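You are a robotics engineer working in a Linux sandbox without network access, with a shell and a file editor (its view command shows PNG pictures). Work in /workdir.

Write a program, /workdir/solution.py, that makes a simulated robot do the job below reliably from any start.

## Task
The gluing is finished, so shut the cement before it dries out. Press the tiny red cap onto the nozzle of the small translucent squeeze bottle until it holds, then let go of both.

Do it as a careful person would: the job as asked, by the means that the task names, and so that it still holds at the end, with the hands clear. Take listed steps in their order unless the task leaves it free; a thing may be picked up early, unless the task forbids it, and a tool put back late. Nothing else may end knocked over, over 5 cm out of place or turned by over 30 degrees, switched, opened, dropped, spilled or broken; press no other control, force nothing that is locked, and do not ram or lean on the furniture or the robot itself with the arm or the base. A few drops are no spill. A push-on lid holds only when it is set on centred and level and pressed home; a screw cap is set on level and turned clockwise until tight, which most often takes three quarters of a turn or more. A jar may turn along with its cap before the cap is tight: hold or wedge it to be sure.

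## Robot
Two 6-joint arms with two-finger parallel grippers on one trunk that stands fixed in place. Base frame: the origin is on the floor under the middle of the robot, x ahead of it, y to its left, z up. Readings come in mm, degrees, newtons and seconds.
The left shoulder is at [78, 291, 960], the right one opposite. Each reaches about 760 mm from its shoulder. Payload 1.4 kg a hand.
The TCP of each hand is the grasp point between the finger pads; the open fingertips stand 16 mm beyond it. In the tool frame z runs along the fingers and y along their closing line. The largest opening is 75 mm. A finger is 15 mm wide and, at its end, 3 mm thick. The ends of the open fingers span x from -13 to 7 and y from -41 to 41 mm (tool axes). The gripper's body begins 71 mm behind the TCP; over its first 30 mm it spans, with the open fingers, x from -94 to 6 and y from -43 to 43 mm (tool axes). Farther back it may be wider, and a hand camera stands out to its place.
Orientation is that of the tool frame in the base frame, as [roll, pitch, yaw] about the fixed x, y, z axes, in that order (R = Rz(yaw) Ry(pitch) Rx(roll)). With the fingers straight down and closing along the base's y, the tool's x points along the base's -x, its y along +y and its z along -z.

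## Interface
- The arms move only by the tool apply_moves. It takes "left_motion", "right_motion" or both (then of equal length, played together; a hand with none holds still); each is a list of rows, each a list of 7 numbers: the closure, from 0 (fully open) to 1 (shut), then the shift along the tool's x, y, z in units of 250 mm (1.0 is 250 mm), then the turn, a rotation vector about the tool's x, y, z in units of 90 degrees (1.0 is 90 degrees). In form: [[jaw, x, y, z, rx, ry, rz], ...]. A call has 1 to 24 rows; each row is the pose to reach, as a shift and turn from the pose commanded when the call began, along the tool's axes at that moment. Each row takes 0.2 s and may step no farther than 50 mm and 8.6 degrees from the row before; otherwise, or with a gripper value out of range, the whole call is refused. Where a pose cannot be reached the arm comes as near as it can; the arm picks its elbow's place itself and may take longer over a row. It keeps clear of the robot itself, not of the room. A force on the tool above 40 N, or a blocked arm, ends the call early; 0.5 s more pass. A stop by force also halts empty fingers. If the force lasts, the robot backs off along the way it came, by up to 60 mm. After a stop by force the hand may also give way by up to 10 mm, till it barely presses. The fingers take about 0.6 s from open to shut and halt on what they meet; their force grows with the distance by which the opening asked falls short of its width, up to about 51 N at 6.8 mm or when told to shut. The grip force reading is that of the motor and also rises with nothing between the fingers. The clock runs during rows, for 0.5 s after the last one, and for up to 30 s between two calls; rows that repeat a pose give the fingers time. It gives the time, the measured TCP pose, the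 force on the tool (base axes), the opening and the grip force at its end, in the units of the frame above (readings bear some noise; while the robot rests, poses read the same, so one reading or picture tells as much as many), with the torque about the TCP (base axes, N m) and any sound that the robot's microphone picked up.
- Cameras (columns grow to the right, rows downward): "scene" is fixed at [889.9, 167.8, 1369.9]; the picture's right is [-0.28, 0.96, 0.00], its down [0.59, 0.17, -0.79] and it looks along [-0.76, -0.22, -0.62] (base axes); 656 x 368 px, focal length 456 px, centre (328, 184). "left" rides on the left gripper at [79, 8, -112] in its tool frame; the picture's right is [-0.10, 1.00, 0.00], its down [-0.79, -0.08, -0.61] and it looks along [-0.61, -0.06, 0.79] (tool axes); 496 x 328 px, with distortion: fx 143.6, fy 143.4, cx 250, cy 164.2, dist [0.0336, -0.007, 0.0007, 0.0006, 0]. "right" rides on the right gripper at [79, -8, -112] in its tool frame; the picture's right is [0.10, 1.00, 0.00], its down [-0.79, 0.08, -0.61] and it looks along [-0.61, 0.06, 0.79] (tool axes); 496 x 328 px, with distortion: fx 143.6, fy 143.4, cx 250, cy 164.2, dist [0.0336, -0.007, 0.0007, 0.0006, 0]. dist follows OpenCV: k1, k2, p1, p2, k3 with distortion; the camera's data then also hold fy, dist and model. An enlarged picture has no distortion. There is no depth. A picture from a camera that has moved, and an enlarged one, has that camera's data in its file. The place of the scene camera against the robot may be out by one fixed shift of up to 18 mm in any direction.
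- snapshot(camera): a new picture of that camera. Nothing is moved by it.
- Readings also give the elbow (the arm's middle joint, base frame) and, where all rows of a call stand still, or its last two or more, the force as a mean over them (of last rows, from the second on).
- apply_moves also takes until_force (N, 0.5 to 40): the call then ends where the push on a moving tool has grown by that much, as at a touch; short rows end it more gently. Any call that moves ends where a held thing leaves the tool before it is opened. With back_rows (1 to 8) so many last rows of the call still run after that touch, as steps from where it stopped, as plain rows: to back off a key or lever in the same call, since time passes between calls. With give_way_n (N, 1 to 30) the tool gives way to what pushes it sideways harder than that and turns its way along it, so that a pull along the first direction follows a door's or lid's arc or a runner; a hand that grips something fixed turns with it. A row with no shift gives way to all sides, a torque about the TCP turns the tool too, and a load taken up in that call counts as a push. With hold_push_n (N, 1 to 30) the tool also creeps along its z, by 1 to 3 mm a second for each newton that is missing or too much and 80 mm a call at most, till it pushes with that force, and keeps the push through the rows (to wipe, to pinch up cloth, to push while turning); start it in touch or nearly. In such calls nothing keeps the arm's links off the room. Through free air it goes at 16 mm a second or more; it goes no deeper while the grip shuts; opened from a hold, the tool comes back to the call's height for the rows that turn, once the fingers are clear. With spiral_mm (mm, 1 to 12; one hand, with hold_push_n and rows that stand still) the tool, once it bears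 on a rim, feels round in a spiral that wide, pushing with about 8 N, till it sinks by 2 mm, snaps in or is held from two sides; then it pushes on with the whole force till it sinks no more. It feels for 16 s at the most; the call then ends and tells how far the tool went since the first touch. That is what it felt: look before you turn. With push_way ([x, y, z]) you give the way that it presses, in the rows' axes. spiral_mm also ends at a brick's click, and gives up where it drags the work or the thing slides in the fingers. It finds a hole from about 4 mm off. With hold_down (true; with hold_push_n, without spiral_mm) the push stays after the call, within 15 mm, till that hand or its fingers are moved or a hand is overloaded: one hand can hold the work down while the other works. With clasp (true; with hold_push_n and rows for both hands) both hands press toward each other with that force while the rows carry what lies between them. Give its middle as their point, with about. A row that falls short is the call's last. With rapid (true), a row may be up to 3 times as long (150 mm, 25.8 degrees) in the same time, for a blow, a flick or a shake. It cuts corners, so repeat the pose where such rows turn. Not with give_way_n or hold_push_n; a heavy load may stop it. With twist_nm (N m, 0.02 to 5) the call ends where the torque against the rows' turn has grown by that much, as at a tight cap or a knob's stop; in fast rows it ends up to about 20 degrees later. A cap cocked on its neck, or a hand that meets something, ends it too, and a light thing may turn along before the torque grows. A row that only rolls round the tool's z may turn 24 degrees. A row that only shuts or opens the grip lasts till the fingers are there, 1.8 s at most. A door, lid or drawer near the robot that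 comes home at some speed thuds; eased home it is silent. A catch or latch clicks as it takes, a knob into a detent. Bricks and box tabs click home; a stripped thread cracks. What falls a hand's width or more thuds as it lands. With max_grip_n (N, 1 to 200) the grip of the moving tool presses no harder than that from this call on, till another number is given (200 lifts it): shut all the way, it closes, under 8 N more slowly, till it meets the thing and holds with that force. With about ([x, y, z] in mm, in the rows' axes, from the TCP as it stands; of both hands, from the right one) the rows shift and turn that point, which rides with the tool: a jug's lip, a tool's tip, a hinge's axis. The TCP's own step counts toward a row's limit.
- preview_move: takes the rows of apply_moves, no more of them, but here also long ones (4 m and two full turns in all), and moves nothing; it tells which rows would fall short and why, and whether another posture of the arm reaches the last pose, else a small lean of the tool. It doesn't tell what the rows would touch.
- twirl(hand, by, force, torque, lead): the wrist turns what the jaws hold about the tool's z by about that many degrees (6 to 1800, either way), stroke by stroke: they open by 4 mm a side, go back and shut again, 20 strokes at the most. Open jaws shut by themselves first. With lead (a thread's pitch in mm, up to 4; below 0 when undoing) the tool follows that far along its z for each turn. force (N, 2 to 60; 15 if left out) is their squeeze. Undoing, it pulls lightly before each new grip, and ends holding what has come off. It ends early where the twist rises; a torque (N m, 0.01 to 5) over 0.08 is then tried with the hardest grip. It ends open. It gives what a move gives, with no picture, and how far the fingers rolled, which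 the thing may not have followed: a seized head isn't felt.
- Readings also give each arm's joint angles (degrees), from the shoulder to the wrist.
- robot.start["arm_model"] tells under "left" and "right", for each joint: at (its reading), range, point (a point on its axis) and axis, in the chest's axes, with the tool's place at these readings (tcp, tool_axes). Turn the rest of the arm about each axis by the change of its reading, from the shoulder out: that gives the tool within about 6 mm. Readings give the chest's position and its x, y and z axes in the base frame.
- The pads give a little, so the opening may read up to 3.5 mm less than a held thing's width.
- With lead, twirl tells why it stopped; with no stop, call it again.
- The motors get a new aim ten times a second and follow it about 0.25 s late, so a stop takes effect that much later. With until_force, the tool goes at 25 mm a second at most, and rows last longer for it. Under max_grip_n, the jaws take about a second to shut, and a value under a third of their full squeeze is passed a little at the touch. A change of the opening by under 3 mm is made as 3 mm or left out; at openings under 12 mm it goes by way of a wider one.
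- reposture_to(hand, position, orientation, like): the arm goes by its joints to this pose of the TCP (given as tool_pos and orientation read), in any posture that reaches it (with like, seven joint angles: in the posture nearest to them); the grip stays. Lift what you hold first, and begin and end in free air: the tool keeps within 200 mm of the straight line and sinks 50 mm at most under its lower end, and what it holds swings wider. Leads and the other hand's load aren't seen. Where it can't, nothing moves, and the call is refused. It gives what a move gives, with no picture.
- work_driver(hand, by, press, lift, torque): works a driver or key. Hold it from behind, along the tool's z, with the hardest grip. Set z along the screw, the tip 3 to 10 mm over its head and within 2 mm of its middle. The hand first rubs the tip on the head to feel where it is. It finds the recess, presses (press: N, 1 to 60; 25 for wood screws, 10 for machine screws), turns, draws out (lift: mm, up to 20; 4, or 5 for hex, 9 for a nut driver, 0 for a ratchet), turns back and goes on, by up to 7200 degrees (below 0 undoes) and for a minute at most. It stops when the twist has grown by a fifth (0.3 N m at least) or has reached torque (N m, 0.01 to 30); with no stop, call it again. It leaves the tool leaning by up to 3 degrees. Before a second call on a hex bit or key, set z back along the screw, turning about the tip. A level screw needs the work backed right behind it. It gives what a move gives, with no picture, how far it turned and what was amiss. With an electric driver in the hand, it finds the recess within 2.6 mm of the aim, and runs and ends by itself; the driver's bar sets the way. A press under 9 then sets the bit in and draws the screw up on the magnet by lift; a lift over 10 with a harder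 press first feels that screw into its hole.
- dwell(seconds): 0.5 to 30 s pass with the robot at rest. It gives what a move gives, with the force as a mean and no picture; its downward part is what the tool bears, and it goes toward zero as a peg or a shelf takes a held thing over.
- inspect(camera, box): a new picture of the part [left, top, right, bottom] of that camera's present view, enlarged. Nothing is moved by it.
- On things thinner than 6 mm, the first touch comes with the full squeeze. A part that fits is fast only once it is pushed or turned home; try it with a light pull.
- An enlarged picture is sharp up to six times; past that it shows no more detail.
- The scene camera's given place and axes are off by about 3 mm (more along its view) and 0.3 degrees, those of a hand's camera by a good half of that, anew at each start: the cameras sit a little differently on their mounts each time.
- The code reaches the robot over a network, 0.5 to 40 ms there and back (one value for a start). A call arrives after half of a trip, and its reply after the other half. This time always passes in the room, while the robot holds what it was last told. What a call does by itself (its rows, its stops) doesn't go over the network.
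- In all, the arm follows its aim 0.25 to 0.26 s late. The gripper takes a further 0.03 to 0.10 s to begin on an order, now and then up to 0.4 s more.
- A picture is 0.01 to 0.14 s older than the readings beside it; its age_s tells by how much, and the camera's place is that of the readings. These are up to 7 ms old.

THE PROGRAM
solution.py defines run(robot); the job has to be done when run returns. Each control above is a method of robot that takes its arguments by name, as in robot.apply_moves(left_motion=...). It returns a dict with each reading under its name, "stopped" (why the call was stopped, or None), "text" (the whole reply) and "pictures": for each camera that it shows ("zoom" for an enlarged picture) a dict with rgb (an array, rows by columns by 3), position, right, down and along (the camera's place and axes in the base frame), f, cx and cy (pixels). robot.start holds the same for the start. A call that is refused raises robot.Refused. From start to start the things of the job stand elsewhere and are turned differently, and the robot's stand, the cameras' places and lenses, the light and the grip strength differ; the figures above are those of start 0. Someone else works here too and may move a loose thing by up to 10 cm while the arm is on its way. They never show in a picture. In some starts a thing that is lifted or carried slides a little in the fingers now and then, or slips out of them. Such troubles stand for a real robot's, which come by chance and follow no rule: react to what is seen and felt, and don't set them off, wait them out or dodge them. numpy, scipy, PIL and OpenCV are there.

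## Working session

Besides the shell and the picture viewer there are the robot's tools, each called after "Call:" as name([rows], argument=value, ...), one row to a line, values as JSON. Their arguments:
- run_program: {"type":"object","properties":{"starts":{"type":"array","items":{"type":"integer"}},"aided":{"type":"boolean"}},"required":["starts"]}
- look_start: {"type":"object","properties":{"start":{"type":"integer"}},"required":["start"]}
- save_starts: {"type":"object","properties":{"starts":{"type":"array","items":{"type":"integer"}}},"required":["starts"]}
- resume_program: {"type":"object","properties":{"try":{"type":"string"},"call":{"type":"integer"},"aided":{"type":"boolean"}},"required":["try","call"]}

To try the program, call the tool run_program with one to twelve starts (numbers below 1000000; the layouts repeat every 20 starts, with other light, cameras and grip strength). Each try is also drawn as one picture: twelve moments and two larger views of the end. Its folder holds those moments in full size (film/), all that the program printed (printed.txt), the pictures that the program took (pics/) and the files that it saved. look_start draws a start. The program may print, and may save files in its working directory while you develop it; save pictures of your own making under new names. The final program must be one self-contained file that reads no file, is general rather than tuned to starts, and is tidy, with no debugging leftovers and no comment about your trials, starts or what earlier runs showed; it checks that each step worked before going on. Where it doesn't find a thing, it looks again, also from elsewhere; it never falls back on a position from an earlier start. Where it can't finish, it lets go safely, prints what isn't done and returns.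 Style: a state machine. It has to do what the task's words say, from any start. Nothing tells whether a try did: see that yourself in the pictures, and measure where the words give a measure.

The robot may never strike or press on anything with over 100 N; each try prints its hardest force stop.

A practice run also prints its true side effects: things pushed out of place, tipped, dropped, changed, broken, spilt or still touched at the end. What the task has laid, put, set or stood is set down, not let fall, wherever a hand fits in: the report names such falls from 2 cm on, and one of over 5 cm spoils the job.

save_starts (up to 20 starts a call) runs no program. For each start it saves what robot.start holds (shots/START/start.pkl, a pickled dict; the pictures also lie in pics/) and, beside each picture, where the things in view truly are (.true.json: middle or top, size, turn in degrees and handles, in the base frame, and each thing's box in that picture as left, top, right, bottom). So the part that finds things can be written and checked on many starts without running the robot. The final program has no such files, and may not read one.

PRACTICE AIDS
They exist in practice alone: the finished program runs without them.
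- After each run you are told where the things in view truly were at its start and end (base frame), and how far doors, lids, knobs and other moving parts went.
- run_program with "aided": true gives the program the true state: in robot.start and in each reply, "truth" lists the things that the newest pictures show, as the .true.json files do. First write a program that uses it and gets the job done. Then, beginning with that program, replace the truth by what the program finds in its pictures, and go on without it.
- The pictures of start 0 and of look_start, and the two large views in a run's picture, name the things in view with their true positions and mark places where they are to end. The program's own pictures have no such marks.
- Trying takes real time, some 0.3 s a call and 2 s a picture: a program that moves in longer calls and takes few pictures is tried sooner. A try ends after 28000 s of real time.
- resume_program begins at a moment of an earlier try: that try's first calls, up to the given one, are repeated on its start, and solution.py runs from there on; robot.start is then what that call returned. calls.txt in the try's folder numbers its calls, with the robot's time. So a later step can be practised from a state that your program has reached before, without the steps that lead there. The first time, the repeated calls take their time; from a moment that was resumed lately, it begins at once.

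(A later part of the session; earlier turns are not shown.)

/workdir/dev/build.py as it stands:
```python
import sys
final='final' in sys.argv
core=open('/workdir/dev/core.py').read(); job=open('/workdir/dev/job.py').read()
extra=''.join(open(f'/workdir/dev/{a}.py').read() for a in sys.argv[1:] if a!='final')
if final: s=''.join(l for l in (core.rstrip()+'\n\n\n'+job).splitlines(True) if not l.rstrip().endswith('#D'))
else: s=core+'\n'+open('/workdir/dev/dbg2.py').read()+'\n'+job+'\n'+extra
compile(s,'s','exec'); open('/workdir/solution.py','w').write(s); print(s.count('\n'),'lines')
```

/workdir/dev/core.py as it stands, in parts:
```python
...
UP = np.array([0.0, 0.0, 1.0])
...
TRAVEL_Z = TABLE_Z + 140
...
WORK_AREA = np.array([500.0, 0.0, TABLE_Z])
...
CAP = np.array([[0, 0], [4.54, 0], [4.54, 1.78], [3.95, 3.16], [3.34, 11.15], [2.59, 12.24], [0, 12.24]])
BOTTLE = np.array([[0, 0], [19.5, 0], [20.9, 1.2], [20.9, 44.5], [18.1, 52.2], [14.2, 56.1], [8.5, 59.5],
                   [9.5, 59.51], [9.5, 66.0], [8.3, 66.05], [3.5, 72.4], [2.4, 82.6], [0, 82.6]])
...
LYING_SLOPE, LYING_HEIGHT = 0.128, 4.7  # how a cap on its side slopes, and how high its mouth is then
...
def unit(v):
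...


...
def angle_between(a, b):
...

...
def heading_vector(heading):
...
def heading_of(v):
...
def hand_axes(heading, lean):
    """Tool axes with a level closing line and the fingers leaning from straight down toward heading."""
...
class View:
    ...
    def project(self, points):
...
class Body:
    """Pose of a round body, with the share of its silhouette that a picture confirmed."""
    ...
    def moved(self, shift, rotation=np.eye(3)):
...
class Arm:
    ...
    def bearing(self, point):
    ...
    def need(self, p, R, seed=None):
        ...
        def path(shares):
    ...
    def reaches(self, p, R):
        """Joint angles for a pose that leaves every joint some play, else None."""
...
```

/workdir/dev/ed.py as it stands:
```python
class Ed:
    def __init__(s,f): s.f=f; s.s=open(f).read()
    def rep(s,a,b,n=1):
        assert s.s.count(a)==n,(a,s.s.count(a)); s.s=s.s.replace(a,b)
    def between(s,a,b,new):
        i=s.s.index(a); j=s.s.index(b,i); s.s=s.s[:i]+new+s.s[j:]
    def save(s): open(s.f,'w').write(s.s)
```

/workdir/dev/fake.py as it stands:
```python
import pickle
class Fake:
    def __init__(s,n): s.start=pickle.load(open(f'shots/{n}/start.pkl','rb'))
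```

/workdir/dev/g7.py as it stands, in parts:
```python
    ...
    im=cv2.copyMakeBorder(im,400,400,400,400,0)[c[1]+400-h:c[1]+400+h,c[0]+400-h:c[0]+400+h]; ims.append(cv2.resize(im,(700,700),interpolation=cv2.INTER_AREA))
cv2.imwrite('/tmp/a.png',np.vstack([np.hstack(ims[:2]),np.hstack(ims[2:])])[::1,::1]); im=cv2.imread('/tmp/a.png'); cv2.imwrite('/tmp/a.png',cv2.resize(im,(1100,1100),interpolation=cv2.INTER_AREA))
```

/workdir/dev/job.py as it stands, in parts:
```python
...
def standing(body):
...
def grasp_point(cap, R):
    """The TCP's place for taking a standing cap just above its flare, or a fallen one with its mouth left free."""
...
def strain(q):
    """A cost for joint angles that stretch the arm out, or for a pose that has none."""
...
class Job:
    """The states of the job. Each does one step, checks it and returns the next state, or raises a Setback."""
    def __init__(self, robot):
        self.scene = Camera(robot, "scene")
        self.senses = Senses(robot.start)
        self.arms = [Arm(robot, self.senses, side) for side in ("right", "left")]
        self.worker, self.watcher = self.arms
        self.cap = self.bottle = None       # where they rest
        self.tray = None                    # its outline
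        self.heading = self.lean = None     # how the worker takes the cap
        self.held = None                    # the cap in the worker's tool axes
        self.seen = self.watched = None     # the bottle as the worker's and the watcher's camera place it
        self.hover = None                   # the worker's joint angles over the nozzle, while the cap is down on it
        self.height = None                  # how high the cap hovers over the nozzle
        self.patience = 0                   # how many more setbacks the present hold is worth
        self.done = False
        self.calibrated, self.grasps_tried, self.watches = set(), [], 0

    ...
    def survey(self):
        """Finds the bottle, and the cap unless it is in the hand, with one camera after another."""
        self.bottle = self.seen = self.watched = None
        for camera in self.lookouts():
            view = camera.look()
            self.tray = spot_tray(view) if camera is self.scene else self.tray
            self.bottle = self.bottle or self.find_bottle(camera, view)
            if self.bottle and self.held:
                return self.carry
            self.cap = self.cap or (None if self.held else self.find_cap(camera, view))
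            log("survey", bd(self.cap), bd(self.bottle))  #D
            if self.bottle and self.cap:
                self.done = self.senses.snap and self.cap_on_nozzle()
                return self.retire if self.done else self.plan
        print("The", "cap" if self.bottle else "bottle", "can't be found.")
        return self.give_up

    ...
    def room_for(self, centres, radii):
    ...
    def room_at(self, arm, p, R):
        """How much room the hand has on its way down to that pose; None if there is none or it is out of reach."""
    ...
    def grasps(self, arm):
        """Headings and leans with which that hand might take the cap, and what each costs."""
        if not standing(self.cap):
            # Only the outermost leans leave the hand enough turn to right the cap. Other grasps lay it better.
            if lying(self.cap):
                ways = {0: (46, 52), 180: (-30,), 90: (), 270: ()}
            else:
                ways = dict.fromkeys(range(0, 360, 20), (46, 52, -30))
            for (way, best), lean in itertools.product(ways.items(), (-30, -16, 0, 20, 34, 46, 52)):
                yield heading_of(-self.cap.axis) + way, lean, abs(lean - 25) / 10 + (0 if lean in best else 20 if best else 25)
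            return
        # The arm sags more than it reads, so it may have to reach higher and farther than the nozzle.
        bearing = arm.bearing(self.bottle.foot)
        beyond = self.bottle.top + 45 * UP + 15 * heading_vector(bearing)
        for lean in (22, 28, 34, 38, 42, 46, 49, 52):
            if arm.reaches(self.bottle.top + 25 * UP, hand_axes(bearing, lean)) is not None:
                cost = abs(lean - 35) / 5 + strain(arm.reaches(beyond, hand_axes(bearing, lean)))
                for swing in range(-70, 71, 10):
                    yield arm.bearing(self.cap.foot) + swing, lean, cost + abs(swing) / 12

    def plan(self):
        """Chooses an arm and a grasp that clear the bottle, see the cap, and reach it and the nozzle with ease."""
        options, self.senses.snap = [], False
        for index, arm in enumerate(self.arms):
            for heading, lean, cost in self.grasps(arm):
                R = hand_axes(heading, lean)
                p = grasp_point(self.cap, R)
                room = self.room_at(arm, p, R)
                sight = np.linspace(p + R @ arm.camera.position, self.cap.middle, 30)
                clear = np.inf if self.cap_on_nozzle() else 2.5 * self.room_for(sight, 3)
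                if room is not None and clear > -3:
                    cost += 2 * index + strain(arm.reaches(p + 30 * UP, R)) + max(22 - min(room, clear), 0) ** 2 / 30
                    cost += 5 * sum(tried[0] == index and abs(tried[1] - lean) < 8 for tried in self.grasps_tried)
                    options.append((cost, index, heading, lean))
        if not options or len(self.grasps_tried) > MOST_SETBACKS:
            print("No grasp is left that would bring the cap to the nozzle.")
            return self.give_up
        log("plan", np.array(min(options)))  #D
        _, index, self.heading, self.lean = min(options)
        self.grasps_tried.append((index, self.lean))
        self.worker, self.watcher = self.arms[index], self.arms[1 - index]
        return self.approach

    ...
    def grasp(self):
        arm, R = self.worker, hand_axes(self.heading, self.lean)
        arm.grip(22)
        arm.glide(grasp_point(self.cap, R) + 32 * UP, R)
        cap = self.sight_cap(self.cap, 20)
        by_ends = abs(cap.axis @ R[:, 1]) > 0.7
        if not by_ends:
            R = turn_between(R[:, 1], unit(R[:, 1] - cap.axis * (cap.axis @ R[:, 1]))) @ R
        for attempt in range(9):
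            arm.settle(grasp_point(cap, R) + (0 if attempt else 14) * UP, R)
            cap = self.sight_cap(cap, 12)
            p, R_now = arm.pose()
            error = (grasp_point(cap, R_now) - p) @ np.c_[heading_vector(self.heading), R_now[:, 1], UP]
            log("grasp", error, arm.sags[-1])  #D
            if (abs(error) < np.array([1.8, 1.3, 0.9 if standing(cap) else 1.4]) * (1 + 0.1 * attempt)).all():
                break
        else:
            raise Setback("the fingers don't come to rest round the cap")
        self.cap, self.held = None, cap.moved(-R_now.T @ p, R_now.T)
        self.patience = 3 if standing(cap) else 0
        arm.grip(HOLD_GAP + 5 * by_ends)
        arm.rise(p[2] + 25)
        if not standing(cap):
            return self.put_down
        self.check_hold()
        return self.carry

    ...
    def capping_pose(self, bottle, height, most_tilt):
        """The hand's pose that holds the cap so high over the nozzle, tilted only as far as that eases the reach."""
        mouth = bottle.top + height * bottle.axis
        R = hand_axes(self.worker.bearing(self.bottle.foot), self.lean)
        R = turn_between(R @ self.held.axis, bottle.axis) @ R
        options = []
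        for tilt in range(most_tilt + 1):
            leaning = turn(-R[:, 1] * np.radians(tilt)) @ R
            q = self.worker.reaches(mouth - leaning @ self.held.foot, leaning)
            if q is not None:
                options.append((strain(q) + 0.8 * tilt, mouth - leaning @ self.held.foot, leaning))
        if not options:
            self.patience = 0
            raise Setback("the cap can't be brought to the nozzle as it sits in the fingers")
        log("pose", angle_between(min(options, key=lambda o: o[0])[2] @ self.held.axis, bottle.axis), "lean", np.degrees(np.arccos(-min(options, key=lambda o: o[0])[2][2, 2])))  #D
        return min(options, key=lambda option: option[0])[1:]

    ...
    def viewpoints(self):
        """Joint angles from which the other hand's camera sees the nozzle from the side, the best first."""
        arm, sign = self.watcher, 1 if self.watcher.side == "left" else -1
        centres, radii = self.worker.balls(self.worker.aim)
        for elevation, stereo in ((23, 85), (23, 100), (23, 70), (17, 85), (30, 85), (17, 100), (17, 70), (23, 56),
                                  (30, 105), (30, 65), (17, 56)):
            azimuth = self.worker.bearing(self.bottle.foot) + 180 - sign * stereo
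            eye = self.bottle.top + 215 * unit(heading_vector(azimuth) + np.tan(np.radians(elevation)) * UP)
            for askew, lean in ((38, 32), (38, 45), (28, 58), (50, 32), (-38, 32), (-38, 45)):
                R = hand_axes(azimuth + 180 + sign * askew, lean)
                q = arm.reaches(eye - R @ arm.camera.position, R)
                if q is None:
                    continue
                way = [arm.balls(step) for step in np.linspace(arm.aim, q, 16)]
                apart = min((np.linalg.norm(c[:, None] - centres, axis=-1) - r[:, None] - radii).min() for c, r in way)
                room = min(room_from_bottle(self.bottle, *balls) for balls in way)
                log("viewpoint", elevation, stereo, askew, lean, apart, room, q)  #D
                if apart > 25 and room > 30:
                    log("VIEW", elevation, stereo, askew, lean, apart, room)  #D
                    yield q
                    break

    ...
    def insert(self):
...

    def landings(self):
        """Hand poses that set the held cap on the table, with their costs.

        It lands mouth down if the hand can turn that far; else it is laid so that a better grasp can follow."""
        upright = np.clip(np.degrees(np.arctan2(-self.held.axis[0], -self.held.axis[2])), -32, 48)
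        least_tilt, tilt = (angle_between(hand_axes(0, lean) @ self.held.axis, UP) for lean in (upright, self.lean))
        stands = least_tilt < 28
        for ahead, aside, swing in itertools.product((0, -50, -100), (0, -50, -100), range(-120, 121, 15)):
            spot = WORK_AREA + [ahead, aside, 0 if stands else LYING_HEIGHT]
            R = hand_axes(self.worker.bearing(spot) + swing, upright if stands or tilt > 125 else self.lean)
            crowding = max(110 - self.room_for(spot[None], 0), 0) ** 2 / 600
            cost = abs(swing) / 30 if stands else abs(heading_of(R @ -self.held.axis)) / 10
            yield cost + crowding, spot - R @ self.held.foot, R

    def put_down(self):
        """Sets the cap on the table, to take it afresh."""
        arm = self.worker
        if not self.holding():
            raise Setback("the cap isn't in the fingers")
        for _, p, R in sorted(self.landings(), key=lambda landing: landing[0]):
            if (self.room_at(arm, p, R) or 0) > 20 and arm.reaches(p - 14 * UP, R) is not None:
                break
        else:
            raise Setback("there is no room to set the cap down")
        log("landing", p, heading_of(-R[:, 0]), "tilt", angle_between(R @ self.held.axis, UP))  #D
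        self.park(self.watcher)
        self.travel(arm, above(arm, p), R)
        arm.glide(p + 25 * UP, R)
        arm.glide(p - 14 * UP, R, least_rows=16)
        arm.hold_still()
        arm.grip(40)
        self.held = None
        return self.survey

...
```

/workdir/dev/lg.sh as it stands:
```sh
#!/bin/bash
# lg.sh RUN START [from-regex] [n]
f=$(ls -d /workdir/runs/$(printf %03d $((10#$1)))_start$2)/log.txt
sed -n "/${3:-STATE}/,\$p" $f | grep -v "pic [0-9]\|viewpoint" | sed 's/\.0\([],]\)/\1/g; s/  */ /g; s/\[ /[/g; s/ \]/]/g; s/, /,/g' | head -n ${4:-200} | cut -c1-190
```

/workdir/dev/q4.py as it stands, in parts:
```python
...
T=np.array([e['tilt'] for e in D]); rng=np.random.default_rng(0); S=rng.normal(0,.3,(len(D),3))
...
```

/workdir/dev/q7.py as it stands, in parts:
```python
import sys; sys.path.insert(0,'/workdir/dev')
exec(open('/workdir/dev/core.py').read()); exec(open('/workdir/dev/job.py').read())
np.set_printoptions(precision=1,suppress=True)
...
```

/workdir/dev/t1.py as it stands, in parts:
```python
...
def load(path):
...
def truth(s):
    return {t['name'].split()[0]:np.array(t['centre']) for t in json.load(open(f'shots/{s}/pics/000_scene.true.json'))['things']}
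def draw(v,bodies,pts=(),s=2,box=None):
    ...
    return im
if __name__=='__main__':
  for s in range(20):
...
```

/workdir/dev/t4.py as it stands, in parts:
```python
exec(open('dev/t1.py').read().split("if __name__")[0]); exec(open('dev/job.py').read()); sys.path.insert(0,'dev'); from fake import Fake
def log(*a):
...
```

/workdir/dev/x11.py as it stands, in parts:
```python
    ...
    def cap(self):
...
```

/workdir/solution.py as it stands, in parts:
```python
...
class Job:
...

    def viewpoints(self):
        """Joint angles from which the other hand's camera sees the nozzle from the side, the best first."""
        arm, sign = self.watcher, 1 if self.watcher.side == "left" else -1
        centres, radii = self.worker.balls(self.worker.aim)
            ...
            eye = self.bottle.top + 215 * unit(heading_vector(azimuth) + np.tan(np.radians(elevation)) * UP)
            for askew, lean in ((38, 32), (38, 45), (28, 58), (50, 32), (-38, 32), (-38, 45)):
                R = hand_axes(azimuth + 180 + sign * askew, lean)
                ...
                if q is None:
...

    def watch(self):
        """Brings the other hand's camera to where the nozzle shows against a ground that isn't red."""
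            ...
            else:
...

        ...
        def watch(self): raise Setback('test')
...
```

Call:
run_program(starts=[320,321,323,324,325,326,328,330,331,333,335,337], aided=true)

```text
start 320: the program ran to its end; ended at 109 s after 67 calls; force stops 0; side effects: none; picture: runs/045_start320/film.png
truly, at the start (base frame, mm): squeeze bottle of plastic cement middle [337.0, 43.0, 791.0], turned 175.0 degrees; square yellow-rimmed tray middle [469.0, 346.0, 760.0], turned -42.0 degrees
truly, at the end (base frame, mm): squeeze bottle of plastic cement middle [338.0, 44.0, 791.0], turned 175.0 degrees; red cap of the cement bottle middle [338.0, 44.0, 834.0], turned -24.0 degrees; square yellow-rimmed tray middle [469.0, 346.0, 760.0], turned -42.0 degrees
cap
cap belief [-65.  28.   0.]
Setback in approach: the cap rests otherwise than it seemed.
The cap is pressed onto the bottle.

start 321: the program ran to its end; ended at 98 s after 67 calls; force stops 0; side effects: none; picture: runs/045_start321/film.png
truly, at the start (base frame, mm): squeeze bottle of plastic cement middle [409.0, -22.0, 791.0], turned 127.0 degrees; square yellow-rimmed tray middle [469.0, 346.0, 760.0], turned -42.0 degrees
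truly, at the end (base frame, mm): squeeze bottle of plastic cement middle [410.0, -22.0, 791.0], turned 127.0 degrees; square yellow-rimmed tray middle [469.0, 346.0, 760.0], turned -42.0 degrees; red cap of the cement bottle middle [410.0, -22.0, 834.0], turned -36.0 degrees
bottle
bottle belief [63. 57.  0.]
Setback in carry: the bottle isn't where it was.
The cap is pressed onto the bottle.

start 323: the program ran to its end; ended at 120 s after 69 calls; force stops 0; side effects: none; picture: runs/045_start323/film.png
truly, at the start (base frame, mm): squeeze bottle of plastic cement middle [556.0, 18.0, 791.0], turned 150.0 degrees; square yellow-rimmed tray middle [504.0, 381.0, 760.0], turned -42.0 degrees; red cap of the cement bottle middle [608.0, -14.0, 756.0], turned -45.0 degrees
truly, at the end (base frame, mm): squeeze bottle of plastic cement middle [557.0, 19.0, 791.0], turned 150.0 degrees; square yellow-rimmed tray middle [504.0, 381.0, 760.0], turned -42.0 degrees; red cap of the cement bottle middle [557.0, 19.0, 834.0], turned -88.0 degrees
cap
cap belief [-53.   6.   0.]
Setback in approach: the cap rests otherwise than it seemed.
The cap is pressed onto the bottle.

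start 324: the program ran to its end; ended at 104 s after 75 calls; force stops 0; side effects: none; picture: runs/045_start324/film.png
truly, at the start (base frame, mm): squeeze bottle of plastic cement middle [342.0, 26.0, 791.0], turned -171.0 degrees; square yellow-rimmed tray middle [433.0, 381.0, 760.0], turned -42.0 degrees
truly, at the end (base frame, mm): squeeze bottle of plastic cement middle [342.0, 26.0, 791.0], turned -171.0 degrees; square yellow-rimmed tray middle [433.0, 381.0, 760.0], turned -42.0 degrees; red cap of the cement bottle middle [342.0, 26.0, 834.0], turned -27.0 degrees
carry
bottle belief [10. 65.  0.]
Setback in carry: the bottle isn't where it was.
The cap is pressed onto the bottle.

start 325: the program ran to its end; ended at 126 s after 76 calls; force stops 0; side effects: none; picture: runs/045_start325/film.png
truly, at the start (base frame, mm): squeeze bottle of plastic cement middle [368.0, 53.0, 791.0], turned -22.0 degrees; square yellow-rimmed tray middle [469.0, 275.0, 760.0], turned -42.0 degrees; red cap of the cement bottle middle [573.0, -120.0, 756.0], turned -45.0 degrees
truly, at the end (base frame, mm): squeeze bottle of plastic cement middle [368.0, 53.0, 791.0], turned -22.0 degrees; red cap of the cement bottle middle [368.0, 53.0, 834.0], turned -16.0 degrees; square yellow-rimmed tray middle [469.0, 275.0, 760.0], turned -42.0 degrees; sponge middle [339.0, 622.0, 769.0]; mobile phone middle [612.0, 429.0, 754.0], turned 23.0 degrees
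watch
late [65. 59.  0.]
Setback in watch: the bottle isn't where it was.
The cap is pressed onto the bottle.

start 326: the program ran to its end; ended at 124 s after 79 calls; force stops 0; side effects: none; picture: runs/045_start326/film.png
truly, at the start (base frame, mm): squeeze bottle of plastic cement middle [414.0, -19.0, 791.0], turned -83.0 degrees; red cap of the cement bottle middle [537.0, -85.0, 756.0], turned -45.0 degrees; square yellow-rimmed tray middle [433.0, 311.0, 760.0], turned -42.0 degrees
truly, at the end (base frame, mm): squeeze bottle of plastic cement middle [414.0, -19.0, 791.0], turned -83.0 degrees; square yellow-rimmed tray middle [433.0, 311.0, 760.0], turned -42.0 degrees; red cap of the cement bottle middle [414.0, -19.0, 834.0], turned -32.0 degrees; sponge middle [304.0, 658.0, 769.0]; mobile phone middle [577.0, 464.0, 754.0], turned 23.0 degrees
truly, parts that move: thumb key of the lighter slides from 0 (shut) to 5 (open) mm: -0 at the start, -0 to -0 on the way, -0 at the end
align
late [ 46. -69.   0.]
Setback in align: the bottle isn't where it was.
The cap is pressed onto the bottle.

start 328: the program ran to its end; ended at 111 s after 72 calls; force stops 0; side effects: none; picture: runs/045_start328/film.png
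truly, at the start (base frame, mm): squeeze bottle of plastic cement middle [639.0, 30.0, 791.0], turned 175.0 degrees; square yellow-rimmed tray middle [539.0, 346.0, 760.0], turned -42.0 degrees; red cap of the cement bottle middle [643.0, -49.0, 756.0], turned -45.0 degrees
truly, at the end (base frame, mm): squeeze bottle of plastic cement middle [640.0, 30.0, 791.0], turned 175.0 degrees; square yellow-rimmed tray middle [539.0, 346.0, 760.0], turned -42.0 degrees
truly, parts that move: thumb key of the lighter slides from 0 (shut) to 5 (open) mm: -0 at the start, -0 to -0 on the way, -0 at the end
carry
bottle belief [-69.  62.   0.]
Setback in carry: the bottle isn't where it was.
The cap is pressed onto the bottle.

start 330: the program ran to its end; ended at 107 s after 61 calls; force stops 0; side effects: none; picture: runs/045_start330/film.png
truly, at the start (base frame, mm): squeeze bottle of plastic cement middle [363.0, 31.0, 791.0], turned -114.0 degrees; square yellow-rimmed tray middle [504.0, 311.0, 760.0], turned -42.0 degrees; red cap of the cement bottle middle [608.0, -85.0, 756.0], turned -45.0 degrees
truly, at the end (base frame, mm): squeeze bottle of plastic cement middle [360.0, 28.0, 791.0], turned -115.0 degrees; red cap of the cement bottle middle [360.0, 28.0, 834.0], turned -20.0 degrees; square yellow-rimmed tray middle [504.0, 311.0, 760.0], turned -42.0 degrees; sponge middle [375.0, 658.0, 769.0]
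deaf
Setback in press: the cap didn't snap on.
The cap is pressed onto the bottle.

start 331: the program ran to its end; ended at 84 s after 51 calls; force stops 0; side effects: none; picture: runs/045_start331/film.png
truly, at the start (base frame, mm): squeeze bottle of plastic cement middle [384.0, -9.0, 791.0], turned 61.0 degrees; red cap of the cement bottle middle [537.0, -85.0, 756.0], turned -45.0 degrees; square yellow-rimmed tray middle [433.0, 311.0, 760.0], turned -42.0 degrees
truly, at the end (base frame, mm): squeeze bottle of plastic cement middle [384.0, -9.0, 791.0], turned 61.0 degrees; square yellow-rimmed tray middle [433.0, 311.0, 760.0], turned -42.0 degrees; red cap of the cement bottle middle [499.0, -94.0, 756.0], turned -46.0 degrees; sponge middle [304.0, 658.0, 769.0]; mobile phone middle [577.0, 464.0, 754.0], turned 23.0 degrees
giveup
Setback in watch: test.
Setback in watch: test.
Not done: the cap isn't pressed onto the bottle.

start 333: the program ran to its end; ended at 102 s after 68 calls; force stops 0; side effects: none; picture: runs/045_start333/film.png
truly, at the start (base frame, mm): squeeze bottle of plastic cement middle [513.0, -103.0, 791.0], turned -153.0 degrees; square yellow-rimmed tray middle [469.0, 275.0, 760.0], turned -42.0 degrees
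truly, at the end (base frame, mm): squeeze bottle of plastic cement middle [514.0, -103.0, 791.0], turned -153.0 degrees; square yellow-rimmed tray middle [469.0, 275.0, 760.0], turned -42.0 degrees; red cap of the cement bottle middle [514.0, -103.0, 834.0], turned -43.0 degrees; sponge middle [339.0, 622.0, 769.0]; mobile phone middle [612.0, 429.0, 754.0], turned 23.0 degrees
truly, parts that move: thumb key of the lighter slides from 0 (shut) to 5 (open) mm: -0 at the start, -0 to -0 on the way, -0 at the end
bottle
bottle belief [-44. -67.   0.]
Setback in approach: the bottle has been moved.
The cap is pressed onto the bottle.

start 335: the program ran to its end; ended at 109 s after 61 calls; force stops 0; side effects: none; picture: runs/045_start335/film.png
truly, at the start (base frame, mm): squeeze bottle of plastic cement middle [530.0, -102.0, 791.0], turned 80.0 degrees; square yellow-rimmed tray middle [504.0, 310.0, 760.0], turned -42.0 degrees; red cap of the cement bottle middle [608.0, -85.0, 756.0], turned -45.0 degrees
truly, at the end (base frame, mm): squeeze bottle of plastic cement middle [529.0, -100.0, 791.0], turned 80.0 degrees; square yellow-rimmed tray middle [504.0, 310.0, 760.0], turned -42.0 degrees; red cap of the cement bottle middle [529.0, -100.0, 834.0], turned -54.0 degrees; sponge middle [375.0, 658.0, 769.0]
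deaf
Setback in press: the cap didn't snap on.
The cap is pressed onto the bottle.

start 337: the program ran to its end; ended at 136 s after 84 calls; force stops 0; side effects: none; picture: runs/045_start337/film.png
truly, at the start (base frame, mm): squeeze bottle of plastic cement middle [423.0, 38.0, 791.0], turned -136.0 degrees; square yellow-rimmed tray middle [469.0, 417.0, 760.0], turned -42.0 degrees
truly, at the end (base frame, mm): squeeze bottle of plastic cement middle [423.0, 39.0, 791.0], turned -136.0 degrees; square yellow-rimmed tray middle [469.0, 417.0, 760.0], turned -42.0 degrees; red cap of the cement bottle middle [423.0, 39.0, 834.0], turned -36.0 degrees
truly, parts that move: thumb key of the lighter slides from 0 (shut) to 5 (open) mm: -0 at the start, -0 to -0 on the way, -0 at the end
watch
late [27. 94.  0.]
Setback in watch: the bottle isn't where it was.
The cap is pressed onto the bottle.
```

```bash
cd /workdir; dev/lg.sh 45 328 "STATE press" 30 | cut -c1-170; dev/lg.sh 45 321 "STATE approach" 14 | cut -c1-170; dev/lg.sh 45 330 "STATE press" 22 | cut -c1-170
```

```text
STATE press
 > right t=92.2 p=[633. 34.2 865.2] F=[-4. -2.4 2.2] gap=6.3 gf=39.1 squ[640,30,791]t0 red[639,30,834]t4 ['heard: snap'] 
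press 7 [-0.1 -0.5 -1.6]
STATE release
 > right t=93.4 p=[631.3 33.3 861.3] F=[-7.5 -5. 0.5] gap=40.4 gf=0.1 squ[640,30,791]t0 red[640,30,834]t0 
 > right t=94.5 p=[631.3 33.1 861.7] F=[6.8 4. -0.7] gap=40.4 gf=0.0 squ[640,30,791]t0 red[640,30,834]t0 
 > right t=95.7 p=[628.7 32.1 866.9] F=[-0.4 0.3 -1.9] gap=40.4 gf=0.1 squ[640,30,791]t0 red[640,30,834]t0 
STATE verify
 bottle left 0.75 [646.71 20.41 764.18] tilt[-2.26 3.44] m=0.88
 bore 0.05 [0.7 -0.86]
 cap left [642.27 29.25 842.92] tilt[-2.26 3.63] m=0.82
verify 0.5
STATE retire
 > left t=100.0 p=[503.1 228.3 962.1] F=[4. 0.3 0.7] gap=0.0 gf=40.7 squ[640,30,791]t0 red[640,30,834]t0 
 > left t=103.3 p=[263.1 298.7 998.9] F=[3.2 0.3 1.5] gap=0.0 gf=40.0 squ[640,30,791]t0 red[640,30,834]t0 
 > right t=104.5 p=[630.5 33.7 880.1] F=[-0.8 -0.2 -1.7] gap=40.4 gf=0.1 squ[640,30,791]t0 red[640,30,834]t0 
 > right t=107.8 p=[503.5 -182.5 954.6] F=[2.9 1.2 0.4] gap=40.4 gf=0.0 squ[640,30,791]t0 red[640,30,834]t0 
 > right t=111.2 p=[263.1 -299.8 998.] F=[2.2 1. 0.9] gap=40.4 gf=0.0 squ[640,30,791]t0 
STATE approach
 > right t=12.4 p=[419.2 -117.4 912.1] F=[-4.2 -2.8 -1.3] gap=75.2 gf=0.0 squ[409,-22,791]t0 red[573,-49,756]t0 
fingers [-0.33 0.36 -2.36]
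 > right t=14.8 p=[537.6 -56.3 894.2] F=[-5.2 -2.9 -1.1] gap=75.2 gf=0.0 squ[409,-22,791]t0 red[573,-49,756]t0 
 cap right [577.13 -48.35 752.69] tilt[-0.54 1.13] m=1.00
 bottle scene 0.25 [625.11 191.35 720.11] tilt[-8.02 0.29] m=0.40
 bottle scene 0.53 [399.16 -4.35 742.39] tilt[2.29 0.1] m=0.59
 bottle scene 0.18 [443.81 282.43 767.84] tilt[-0.07 0.2] m=0.34
STATE grasp
 > right t=16.7 p=[540. -54.3 895.2] F=[1.6 0.4 1.4] gap=22.0 gf=0.0 squ[409,-22,791]t0 
 > right t=19.4 p=[572.6 -48.6 808.6] F=[-10.5 -5. 2.2] gap=22.0 gf=0.0 squ[409,-22,791]t0 
 cap right [574.71 -48.54 753.84] tilt[-1.53 0.8] m=1.00
 > right t=22.6 p=[572.1 -48.2 791.3] F=[-2.2 -2. 1.4] gap=22.0 gf=0.1 squ[409,-22,791]t0 red[573,-49,756]t0 
 elbow 70.53 70.64
STATE press
 > right t=66.7 p=[356.1 37.3 857.6] F=[-1.6 -0.5 1.9] gap=7.0 gf=14.5 squ[363,31,792]t1 red[364,32,836]t0 
press 7 [1.6 0.7 0.2]
 > right t=72.1 p=[355.4 36.5 856.3] F=[-2.6 -2.5 2.3] gap=7.0 gf=14.8 squ[363,31,791]t0 red[363,31,834]t0 ['heard: snap'] 
press 10 [0.9 -0.1 -1.1]
 > right t=77.4 p=[355.7 36.9 856.4] F=[-2.1 -1.1 2.8] gap=7.0 gf=14.1 squ[363,31,792]t0 red[364,31,834]t0 
press 13 [1.2 0.3 -1.]
 > right t=82.8 p=[355.9 36.6 855.8] F=[-2.5 -2.2 1.8] gap=7.3 gf=15.1 squ[363,31,791]t0 red[363,31,834]t1 
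press 16 [1.4 0. -1.6]
SETBACK the cap didn't snap on 
STATE recover
STATE withdraw
 > right t=86.1 p=[356.7 37.4 874.8] F=[2.1 2. -1.8] gap=7.3 gf=15.2 squ[365,34,809]t2 red[364,32,852]t2 
 bottle left 0.75 [358.75 20.19 781.03] tilt[-3.19 2.29] m=0.92
 bore 0.03 [-1.05 -1.86]
 > right t=89.8 p=[353.4 34.4 855.8] F=[-3.3 -3.3 2.] gap=7.3 gf=15.6 squ[361,28,792]t1 red[361,29,834]t0 
STATE release
 > right t=91.0 p=[353.1 33.8 853.4] F=[-2.3 -2.2 1.9] gap=40.3 gf=0.1 squ[360,28,791]t0 red[360,28,834]t0 
 > right t=92.7 p=[350.9 31. 874.6] F=[-0.6 1.1 -2.] gap=40.3 gf=0.0 squ[360,28,791]t0 red[360,28,834]t0 
STATE verify
 bottle left 0.78 [352.22 12.73 763.38] tilt[-1.26 3.83] m=0.89
 bore -0.1 [2.3 1.29]
```

View /workdir/runs/045_start328/film.png

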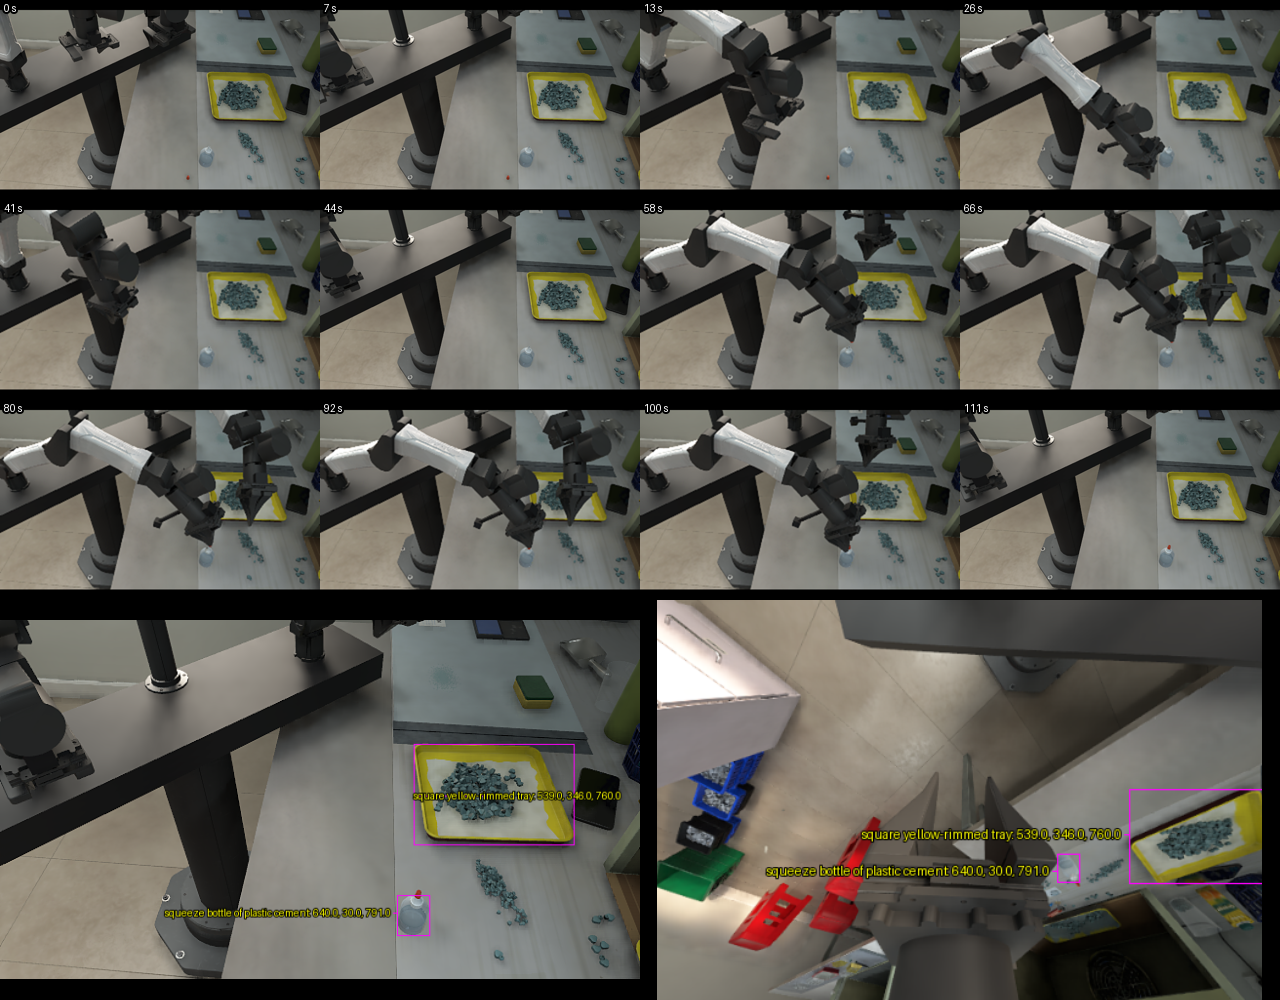

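```bash
cd /workdir && cat > dev/q8.py <<'E'
exec(open('dev/t1.py').read().split("if __name__")[0]); 
import sys
ims=[]
for s in (8,7,12,18):
    v=load(f'shots/{s}/pics/000_scene'); T=truth(s); im=np.ascontiguousarray(cv2.resize(v.rgb.astype(np.uint8),None,fx=1,fy=1))
    for a in (0,-50,-100):
        for b in (0,-50,-100):
            cv2.circle(im,tuple(int(x) for x in v.project(np.array([500+a,b,750.]))),2,(255,0,255),-1)
    for sm in (200,250,300,350):
        P=v.project(np.array([[sm/2+t,sm/2-t,750.] for t in (0,450)])).astype(int); cv2.line(im,tuple(map(int,P[0])),tuple(map(int,P[1])),(0,255,0),1)
    cv2.putText(im,f"{s} tray {T.get('square')}",(5,360),0,.5,(255,255,0))
    ims.append(im)
cv2.imwrite('/tmp/a.png',np.vstack([np.hstack(ims[:2]),np.hstack(ims[2:])])[...,::-1])
E
python3 dev/q8.py; grep -h "^landing" runs/04[135]_*/log.txt
```

```text
landing [ 406.4  -106.81  765.33] -44.52 tilt 17.33
landing [407.07 -56.12 765.33] -38.66 tilt 17.33
landing [407.07 -56.12 765.33] -38.66 tilt 17.33
landing [407.07 -56.12 765.33] -38.66 tilt 17.33
landing [444.38  -7.84 765.08] -127.58 tilt 15.43
landing [ 501.38 -108.46  767.64] -80.56 tilt 19.33
landing [501.71 -92.11 766.47] 77.71 tilt 18.94
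landing [394.4   -6.76 766.04] -131.43 tilt 8.56
landing [ 495.81 -101.71  768.34] 24.45 tilt 0.81
```

View /tmp/a.png

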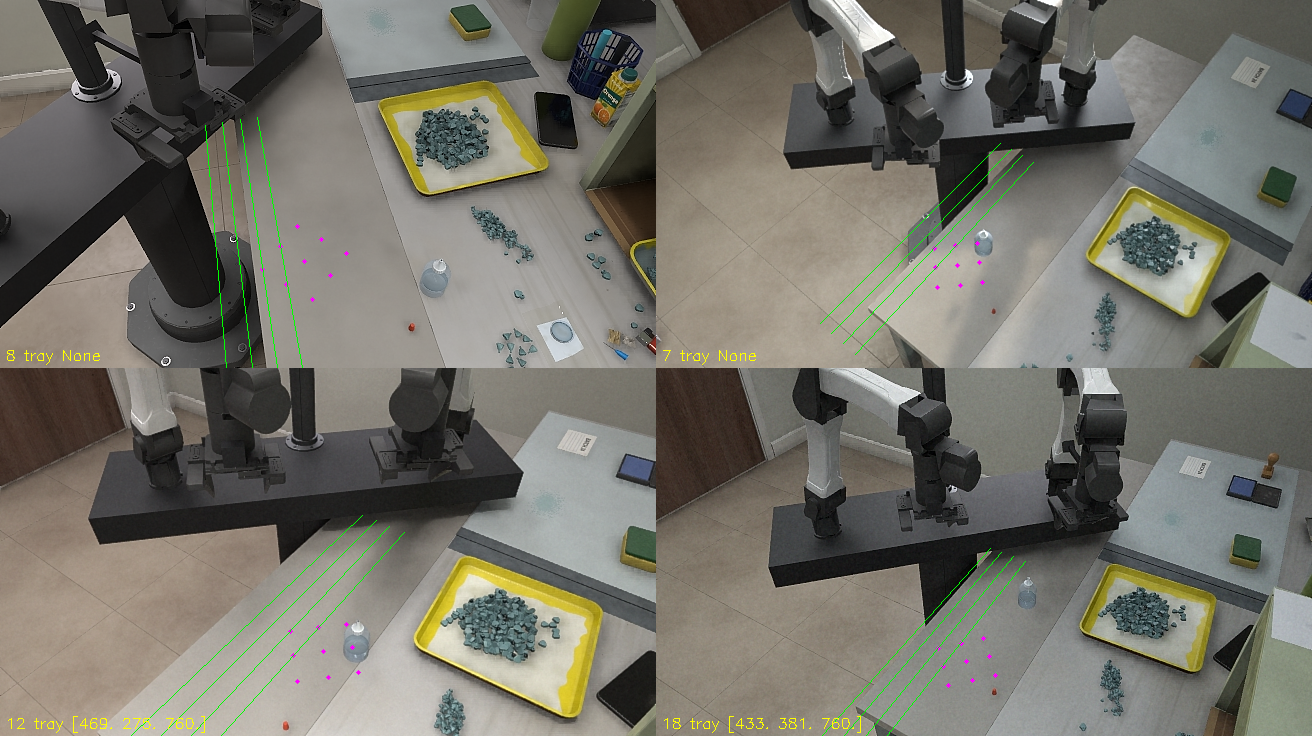

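```bash
cd /workdir && python3 - <<'E'
import sys; sys.path.insert(0,'dev')
from ed import Ed
j=Ed('dev/job.py')
j.rep('''        self.tray = None                    # its outline
''','''        self.first_place = None             # where the cap was first found
        self.tray = None                    # its outline
''')
j.rep('''            if self.bottle and self.cap:
''','''            if self.bottle and self.cap:
                self.first_place = self.cap.foot if self.first_place is None else self.first_place
''')
j.rep("options, self.senses.snap = [], False","options = []")
j.rep('''        self.patience = 3 if standing(cap) else 0
''','''        self.patience, self.senses.snap = 3 if standing(cap) else 0, False
''')
j.between('''    def landings(self):''','''    def put_down''','''    def landings(self):
        """Hand poses that set the held cap down, near the stretch of table that is known to be clear, and their costs.

        It lands mouth down if the hand can turn that far; else it is laid so that a better grasp can follow."""
        upright = np.clip(np.degrees(np.arctan2(-self.held.axis[0], -self.held.axis[2])), -32, 48)
        least_tilt, tilt = (angle_between(hand_axes(0, lean) @ self.held.axis, UP) for lean in (upright, self.lean))
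        stands = least_tilt < 28
        stretch = np.linspace(self.first_place, self.bottle.foot if self.bottle else self.first_place, 12)
        for ahead, aside in itertools.product(range(-120, 61, 30), range(-120, 121, 30)):
            spot = WORK_AREA + [ahead, aside, 0 if stands else LYING_HEIGHT]
            astray = np.linalg.norm(stretch - spot, axis=1).min() ** 2 / 1200
            crowding = max(110 - self.room_for(spot[None], 0), 0) ** 2 / 600
            for swing in range(-120, 121, 20):
                R = hand_axes(self.worker.bearing(spot) + swing, upright if stands or tilt > 125 else self.lean)
                cost = abs(swing) / 30 if stands else abs(heading_of(R @ -self.held.axis)) / 10
                yield cost + astray + crowding, spot - R @ self.held.foot, R

''')
j.rep('''            if (self.room_at(arm, p, R) or 0) > 20 and arm.reaches(p - 14 * UP, R) is not None:''','''            if arm.reaches(p - 14 * UP, R) is not None and (self.room_at(arm, p, R) or 0) > 20:''')
j.save()
E
cat > dev/mc.py <<'E'
import sys,time; sys.path.insert(0,'/workdir/dev')
exec(open('/workdir/dev/core.py').read()); exec(open('/workdir/dev/job.py').read())
np.set_printoptions(precision=0,suppress=True,linewidth=200)
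LOGS=[]
def log(*a): LOGS.append(a)
from fake import Fake
_print=print
def print(*a): pass
rng=np.random.default_rng(int(sys.argv[1]))
caps=[(573,-49),(608,-14),(537,-14),(573,-120),(537,-85),(573,21),(643,-49),(608,-85),(643,-120),(643,21),(502,-49),(679,-14)]
for n in range(int(sys.argv[2])):
    c=np.array([*caps[rng.integers(len(caps))],750.]); tray=c+[-104,395,0]
    while 1:
        b=np.array([rng.uniform(290,670),rng.uniform(-150,170),750.]) if rng.random()<.6 else c+heading_vector(rng.uniform(0,360))*rng.uniform(50,110)
        d=b-tray
        if np.linalg.norm(b-c)>50 and -480<d[0]+d[1]<-60 and np.linalg.norm(d)>200 and b[0]<675: break
    j=Job(Fake(2)); j.cap=Body(CAP,c); j.bottle=Body(BOTTLE,b); j.first_place=c
    j.tray=np.array([[tray[:2]+heading_vector(a+3)[:2]*165] for a in (0,90,180,270)],np.float32)
    LOGS.clear(); nxt=j.plan()
    if nxt!=j.approach: _print('NOPLAN',c[:2],b[:2]); continue
    cost=LOGS[-1][1][0]; a=j.worker; R=hand_axes(j.heading,j.lean); p=grasp_point(j.cap,R); j.held=j.cap.moved(-R.T@p,R.T)
    for w in j.arms: w.aim=w.need(w.points[0]+[200,0,80],hand_axes(0,0),w.home)
    try:
        p,R=j.capping_pose(j.bottle,26,12); a.aim=a.reaches(p,R); q=a.reaches(*j.capping_pose(j.bottle,13,3))
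        top=p+(TRAVEL_Z+10-p[2])*(UP-0.5*heading_vector(a.bearing(p))); a.need(top,R)
    except Setback as e: _print('NOPOSE',c[:2],b[:2],e); continue
    nv=len(list(itertools.islice(j.viewpoints(),3)))
    if nv<3 or q[2]<42 or cost>22: _print('c',c[:2],'b',b[:2],a.side,'lean',j.lean,'cost %.0f'%cost,'views',nv,'elbow %.0f'%q[2])
E
(timeout 550 python3 dev/mc.py 1 90 > /tmp/m1.txt 2>&1 &); timeout 550 python3 dev/mc.py 2 90 > /tmp/m2.txt 2>&1; sleep 10; cat /tmp/m1.txt /tmp/m2.txt | sort
```

```text
NOPLAN [ 643. -120.] [ 583. -130.]
NOPLAN [ 643. -120.] [656.  57.]
NOPLAN [643.  21.] [578.  24.]
NOPLAN [643. -49.] [588. -49.]
NOPLAN [679. -14.] [603.  -4.]
NOPLAN [679. -14.] [638. -46.]
NOPLAN [679. -14.] [638. -50.]
NOPLAN [679. -14.] [640. -49.]
NOPLAN [679. -14.] [650.  58.]
NOPLAN [679. -14.] [651. -81.]
NOPLAN [679. -14.] [657. -77.]
c [ 573. -120.] b [ 560. -201.] right lean 22 cost 3 views 0 elbow 66
c [ 573. -120.] b [ 565. -181.] right lean 42 cost 8 views 1 elbow 98
c [ 573. -120.] b [ 565. -223.] right lean 34 cost 0 views 0 elbow 89
c [ 573. -120.] b [ 603. -202.] right lean 34 cost 0 views 0 elbow 73
c [ 573. -120.] b [ 618. -146.] right lean 38 cost 4 views 0 elbow 69
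c [ 573. -120.] b [650. -95.] right lean 46 cost 2 views 0 elbow 64
c [ 643. -120.] b [ 635. -228.] right lean 38 cost 1 views 0 elbow 69
c [502. -49.] b [ 599. -121.] right lean 34 cost 0 views 2 elbow 65
c [537. -85.] b [ 649. -115.] right lean 46 cost 2 views 0 elbow 68
c [573.  21.] b [ 612. -110.] right lean 38 cost 1 views 1 elbow 67
c [573.  21.] b [ 638. -100.] right lean 42 cost 2 views 0 elbow 62
c [573.  21.] b [622. -85.] right lean 42 cost 1 views 2 elbow 67
c [573.  21.] b [639. 105.] left lean 42 cost 4 views 0 elbow 62
c [573. -49.] b [ 624. -122.] right lean 38 cost 1 views 0 elbow 63
c [573. -49.] b [653. -90.] right lean 49 cost 3 views 0 elbow 68
c [608. -14.] b [ 632. -116.] right lean 42 cost 1 views 0 elbow 67
c [608. -14.] b [666. -30.] right lean 52 cost 7 views 2 elbow 57
c [608. -14.] b [670.  31.] left lean 52 cost 10 views 2 elbow 54
c [608. -85.] b [ 601. -151.] right lean 46 cost 7 views 0 elbow 90
c [608. -85.] b [ 646. -155.] right lean 42 cost 2 views 0 elbow 66
c [608. -85.] b [ 647. -135.] right lean 42 cost 4 views 0 elbow 63
c [608. -85.] b [660. -40.] right lean 52 cost 5 views 2 elbow 62
c [643.  21.] b [ 652. -101.] right lean 49 cost 3 views 0 elbow 70
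c [643.  21.] b [596. 159.] left lean 46 cost 4 views 0 elbow 93
c [643.  21.] b [615. 126.] left lean 46 cost 4 views 0 elbow 83
c [643.  21.] b [635. 122.] left lean 42 cost 4 views 0 elbow 66
c [643.  21.] b [647.  75.] left lean 52 cost 16 views 1 elbow 74
c [643. -49.] b [ 600. -140.] right lean 42 cost 2 views 1 elbow 83
c [643. -49.] b [ 634. -145.] right lean 42 cost 2 views 0 elbow 70
c [643. -49.] b [ 647. -120.] right lean 49 cost 6 views 0 elbow 75
c [679. -14.] b [ 664. -115.] right lean 52 cost 4 views 0 elbow 73
c [679. -14.] b [629.  98.] left lean 52 cost 8 views 2 elbow 84
c [679. -14.] b [658.  33.] right lean 52 cost 27 views 3 elbow 45
```

```bash
cd /workdir && python3 - <<'E'
import sys; sys.path.insert(0,'dev')
from ed import Ed
j=Ed('dev/job.py')
j.between('''        # The arm sags more than''','''    def plan(self)''','''        # The arm sags more than it reads, so it may have to reach higher and farther than the nozzle.
        # A grasp that can't reach the nozzle still serves to bring the cap nearer to the other arm.
        bearing = arm.bearing(self.bottle.foot)
        beyond = self.bottle.top + 45 * UP + 15 * heading_vector(bearing)
        for lean in (22, 28, 34, 38, 42, 46, 49, 52):
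            R = hand_axes(bearing, lean)
            cost = abs(lean - 35) / 5 + strain(arm.reaches(beyond, R))
            cost += 30 if arm.reaches(self.bottle.top + 25 * UP, R) is None else 0
            for swing in range(-70, 71, 10):
                yield arm.bearing(self.cap.foot) + swing, lean, cost + abs(swing) / 12

''')
j.rep('''        for elevation, stereo in ((23, 85), (23, 100), (23, 70), (17, 85), (30, 85), (17, 100), (17, 70), (23, 56),
                                  (30, 105), (30, 65), (17, 56)):
''','''        sights = (23, 85), (23, 100), (23, 70), (17, 85), (30, 85), (17, 100), (17, 70), (23, 56), (30, 65), (17, 56)
        for distance, (elevation, stereo) in itertools.product((215, 265, 320), sights):
''')
j.rep("self.bottle.top + 215 * unit(","self.bottle.top + distance * unit(")
j.rep("(28, 58), (50, 32),","(28, 58), (40, 58), (50, 32),")
j.rep('log("VIEW", elevation,','log("VIEW", distance, elevation,')
j.save()
E
sed -i 's/nv<3 or q\[2\]<42 or cost>22: _print(/nv<3 or q[2]<42 or cost>22 or V[1]>215: _print(V[1:6],/; s/^    if nv<3/    V=next((l for l in LOGS if l[0]=="VIEW"),(0,999))\n    if nv<3/; s/,(502,-49),(679,-14)\]/,(502,-49)]/' dev/mc.py
(timeout 550 python3 dev/mc.py 1 90 > /tmp/m1.txt 2>&1 &); timeout 550 python3 dev/mc.py 2 90 > /tmp/m2.txt 2>&1; sleep 10; cat /tmp/m1.txt /tmp/m2.txt | sort
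```

```text
(215, 23, 85, 38, 32) c [643.  21.] b [575.  12.] left lean 52 cost 30 views 3 elbow 89
(265, 23, 70, 28, 58) c [ 643. -120.] b [ 654. -170.] right lean 52 cost 10 views 3 elbow 82
NOPLAN [ 643. -120.] [ 602. -152.]
NOPLAN [643. -49.] [594. -67.]
NOPOSE [ 643. -120.] [656.  91.] the cap can't be brought to the nozzle as it sits in the fingers
```

```bash
cd /workdir && cat > dev/x12.py <<'E'
import inspect as _i, textwrap as _t
def run(robot, _run=run):
    x=[t for t in robot.start['truth'] if 'squeeze' in t['name']][0]['centre'][0]
    src=open('solution.py').read(); i=src.index('    def viewpoints(self)'); s=_t.dedent(src[i:src.index('    def watch(self)')])
    if x<400: s=s.replace('(215, 265, 320)','(320,)')
    elif x<470: s=s.replace('(215, 265, 320)','(265,)').replace('(23, 85), (23, 100), (23, 70), (17, 85), (30, 85), (17, 100), (17, 70), ','')
    else: s=s.replace('(38, 32), (38, 45), (28, 58), ','')
    d={}; exec(s,globals(),d); Job.viewpoints=d['viewpoints']; _run(robot)
E
python3 dev/build.py x12
```

```text
1285 lines
```

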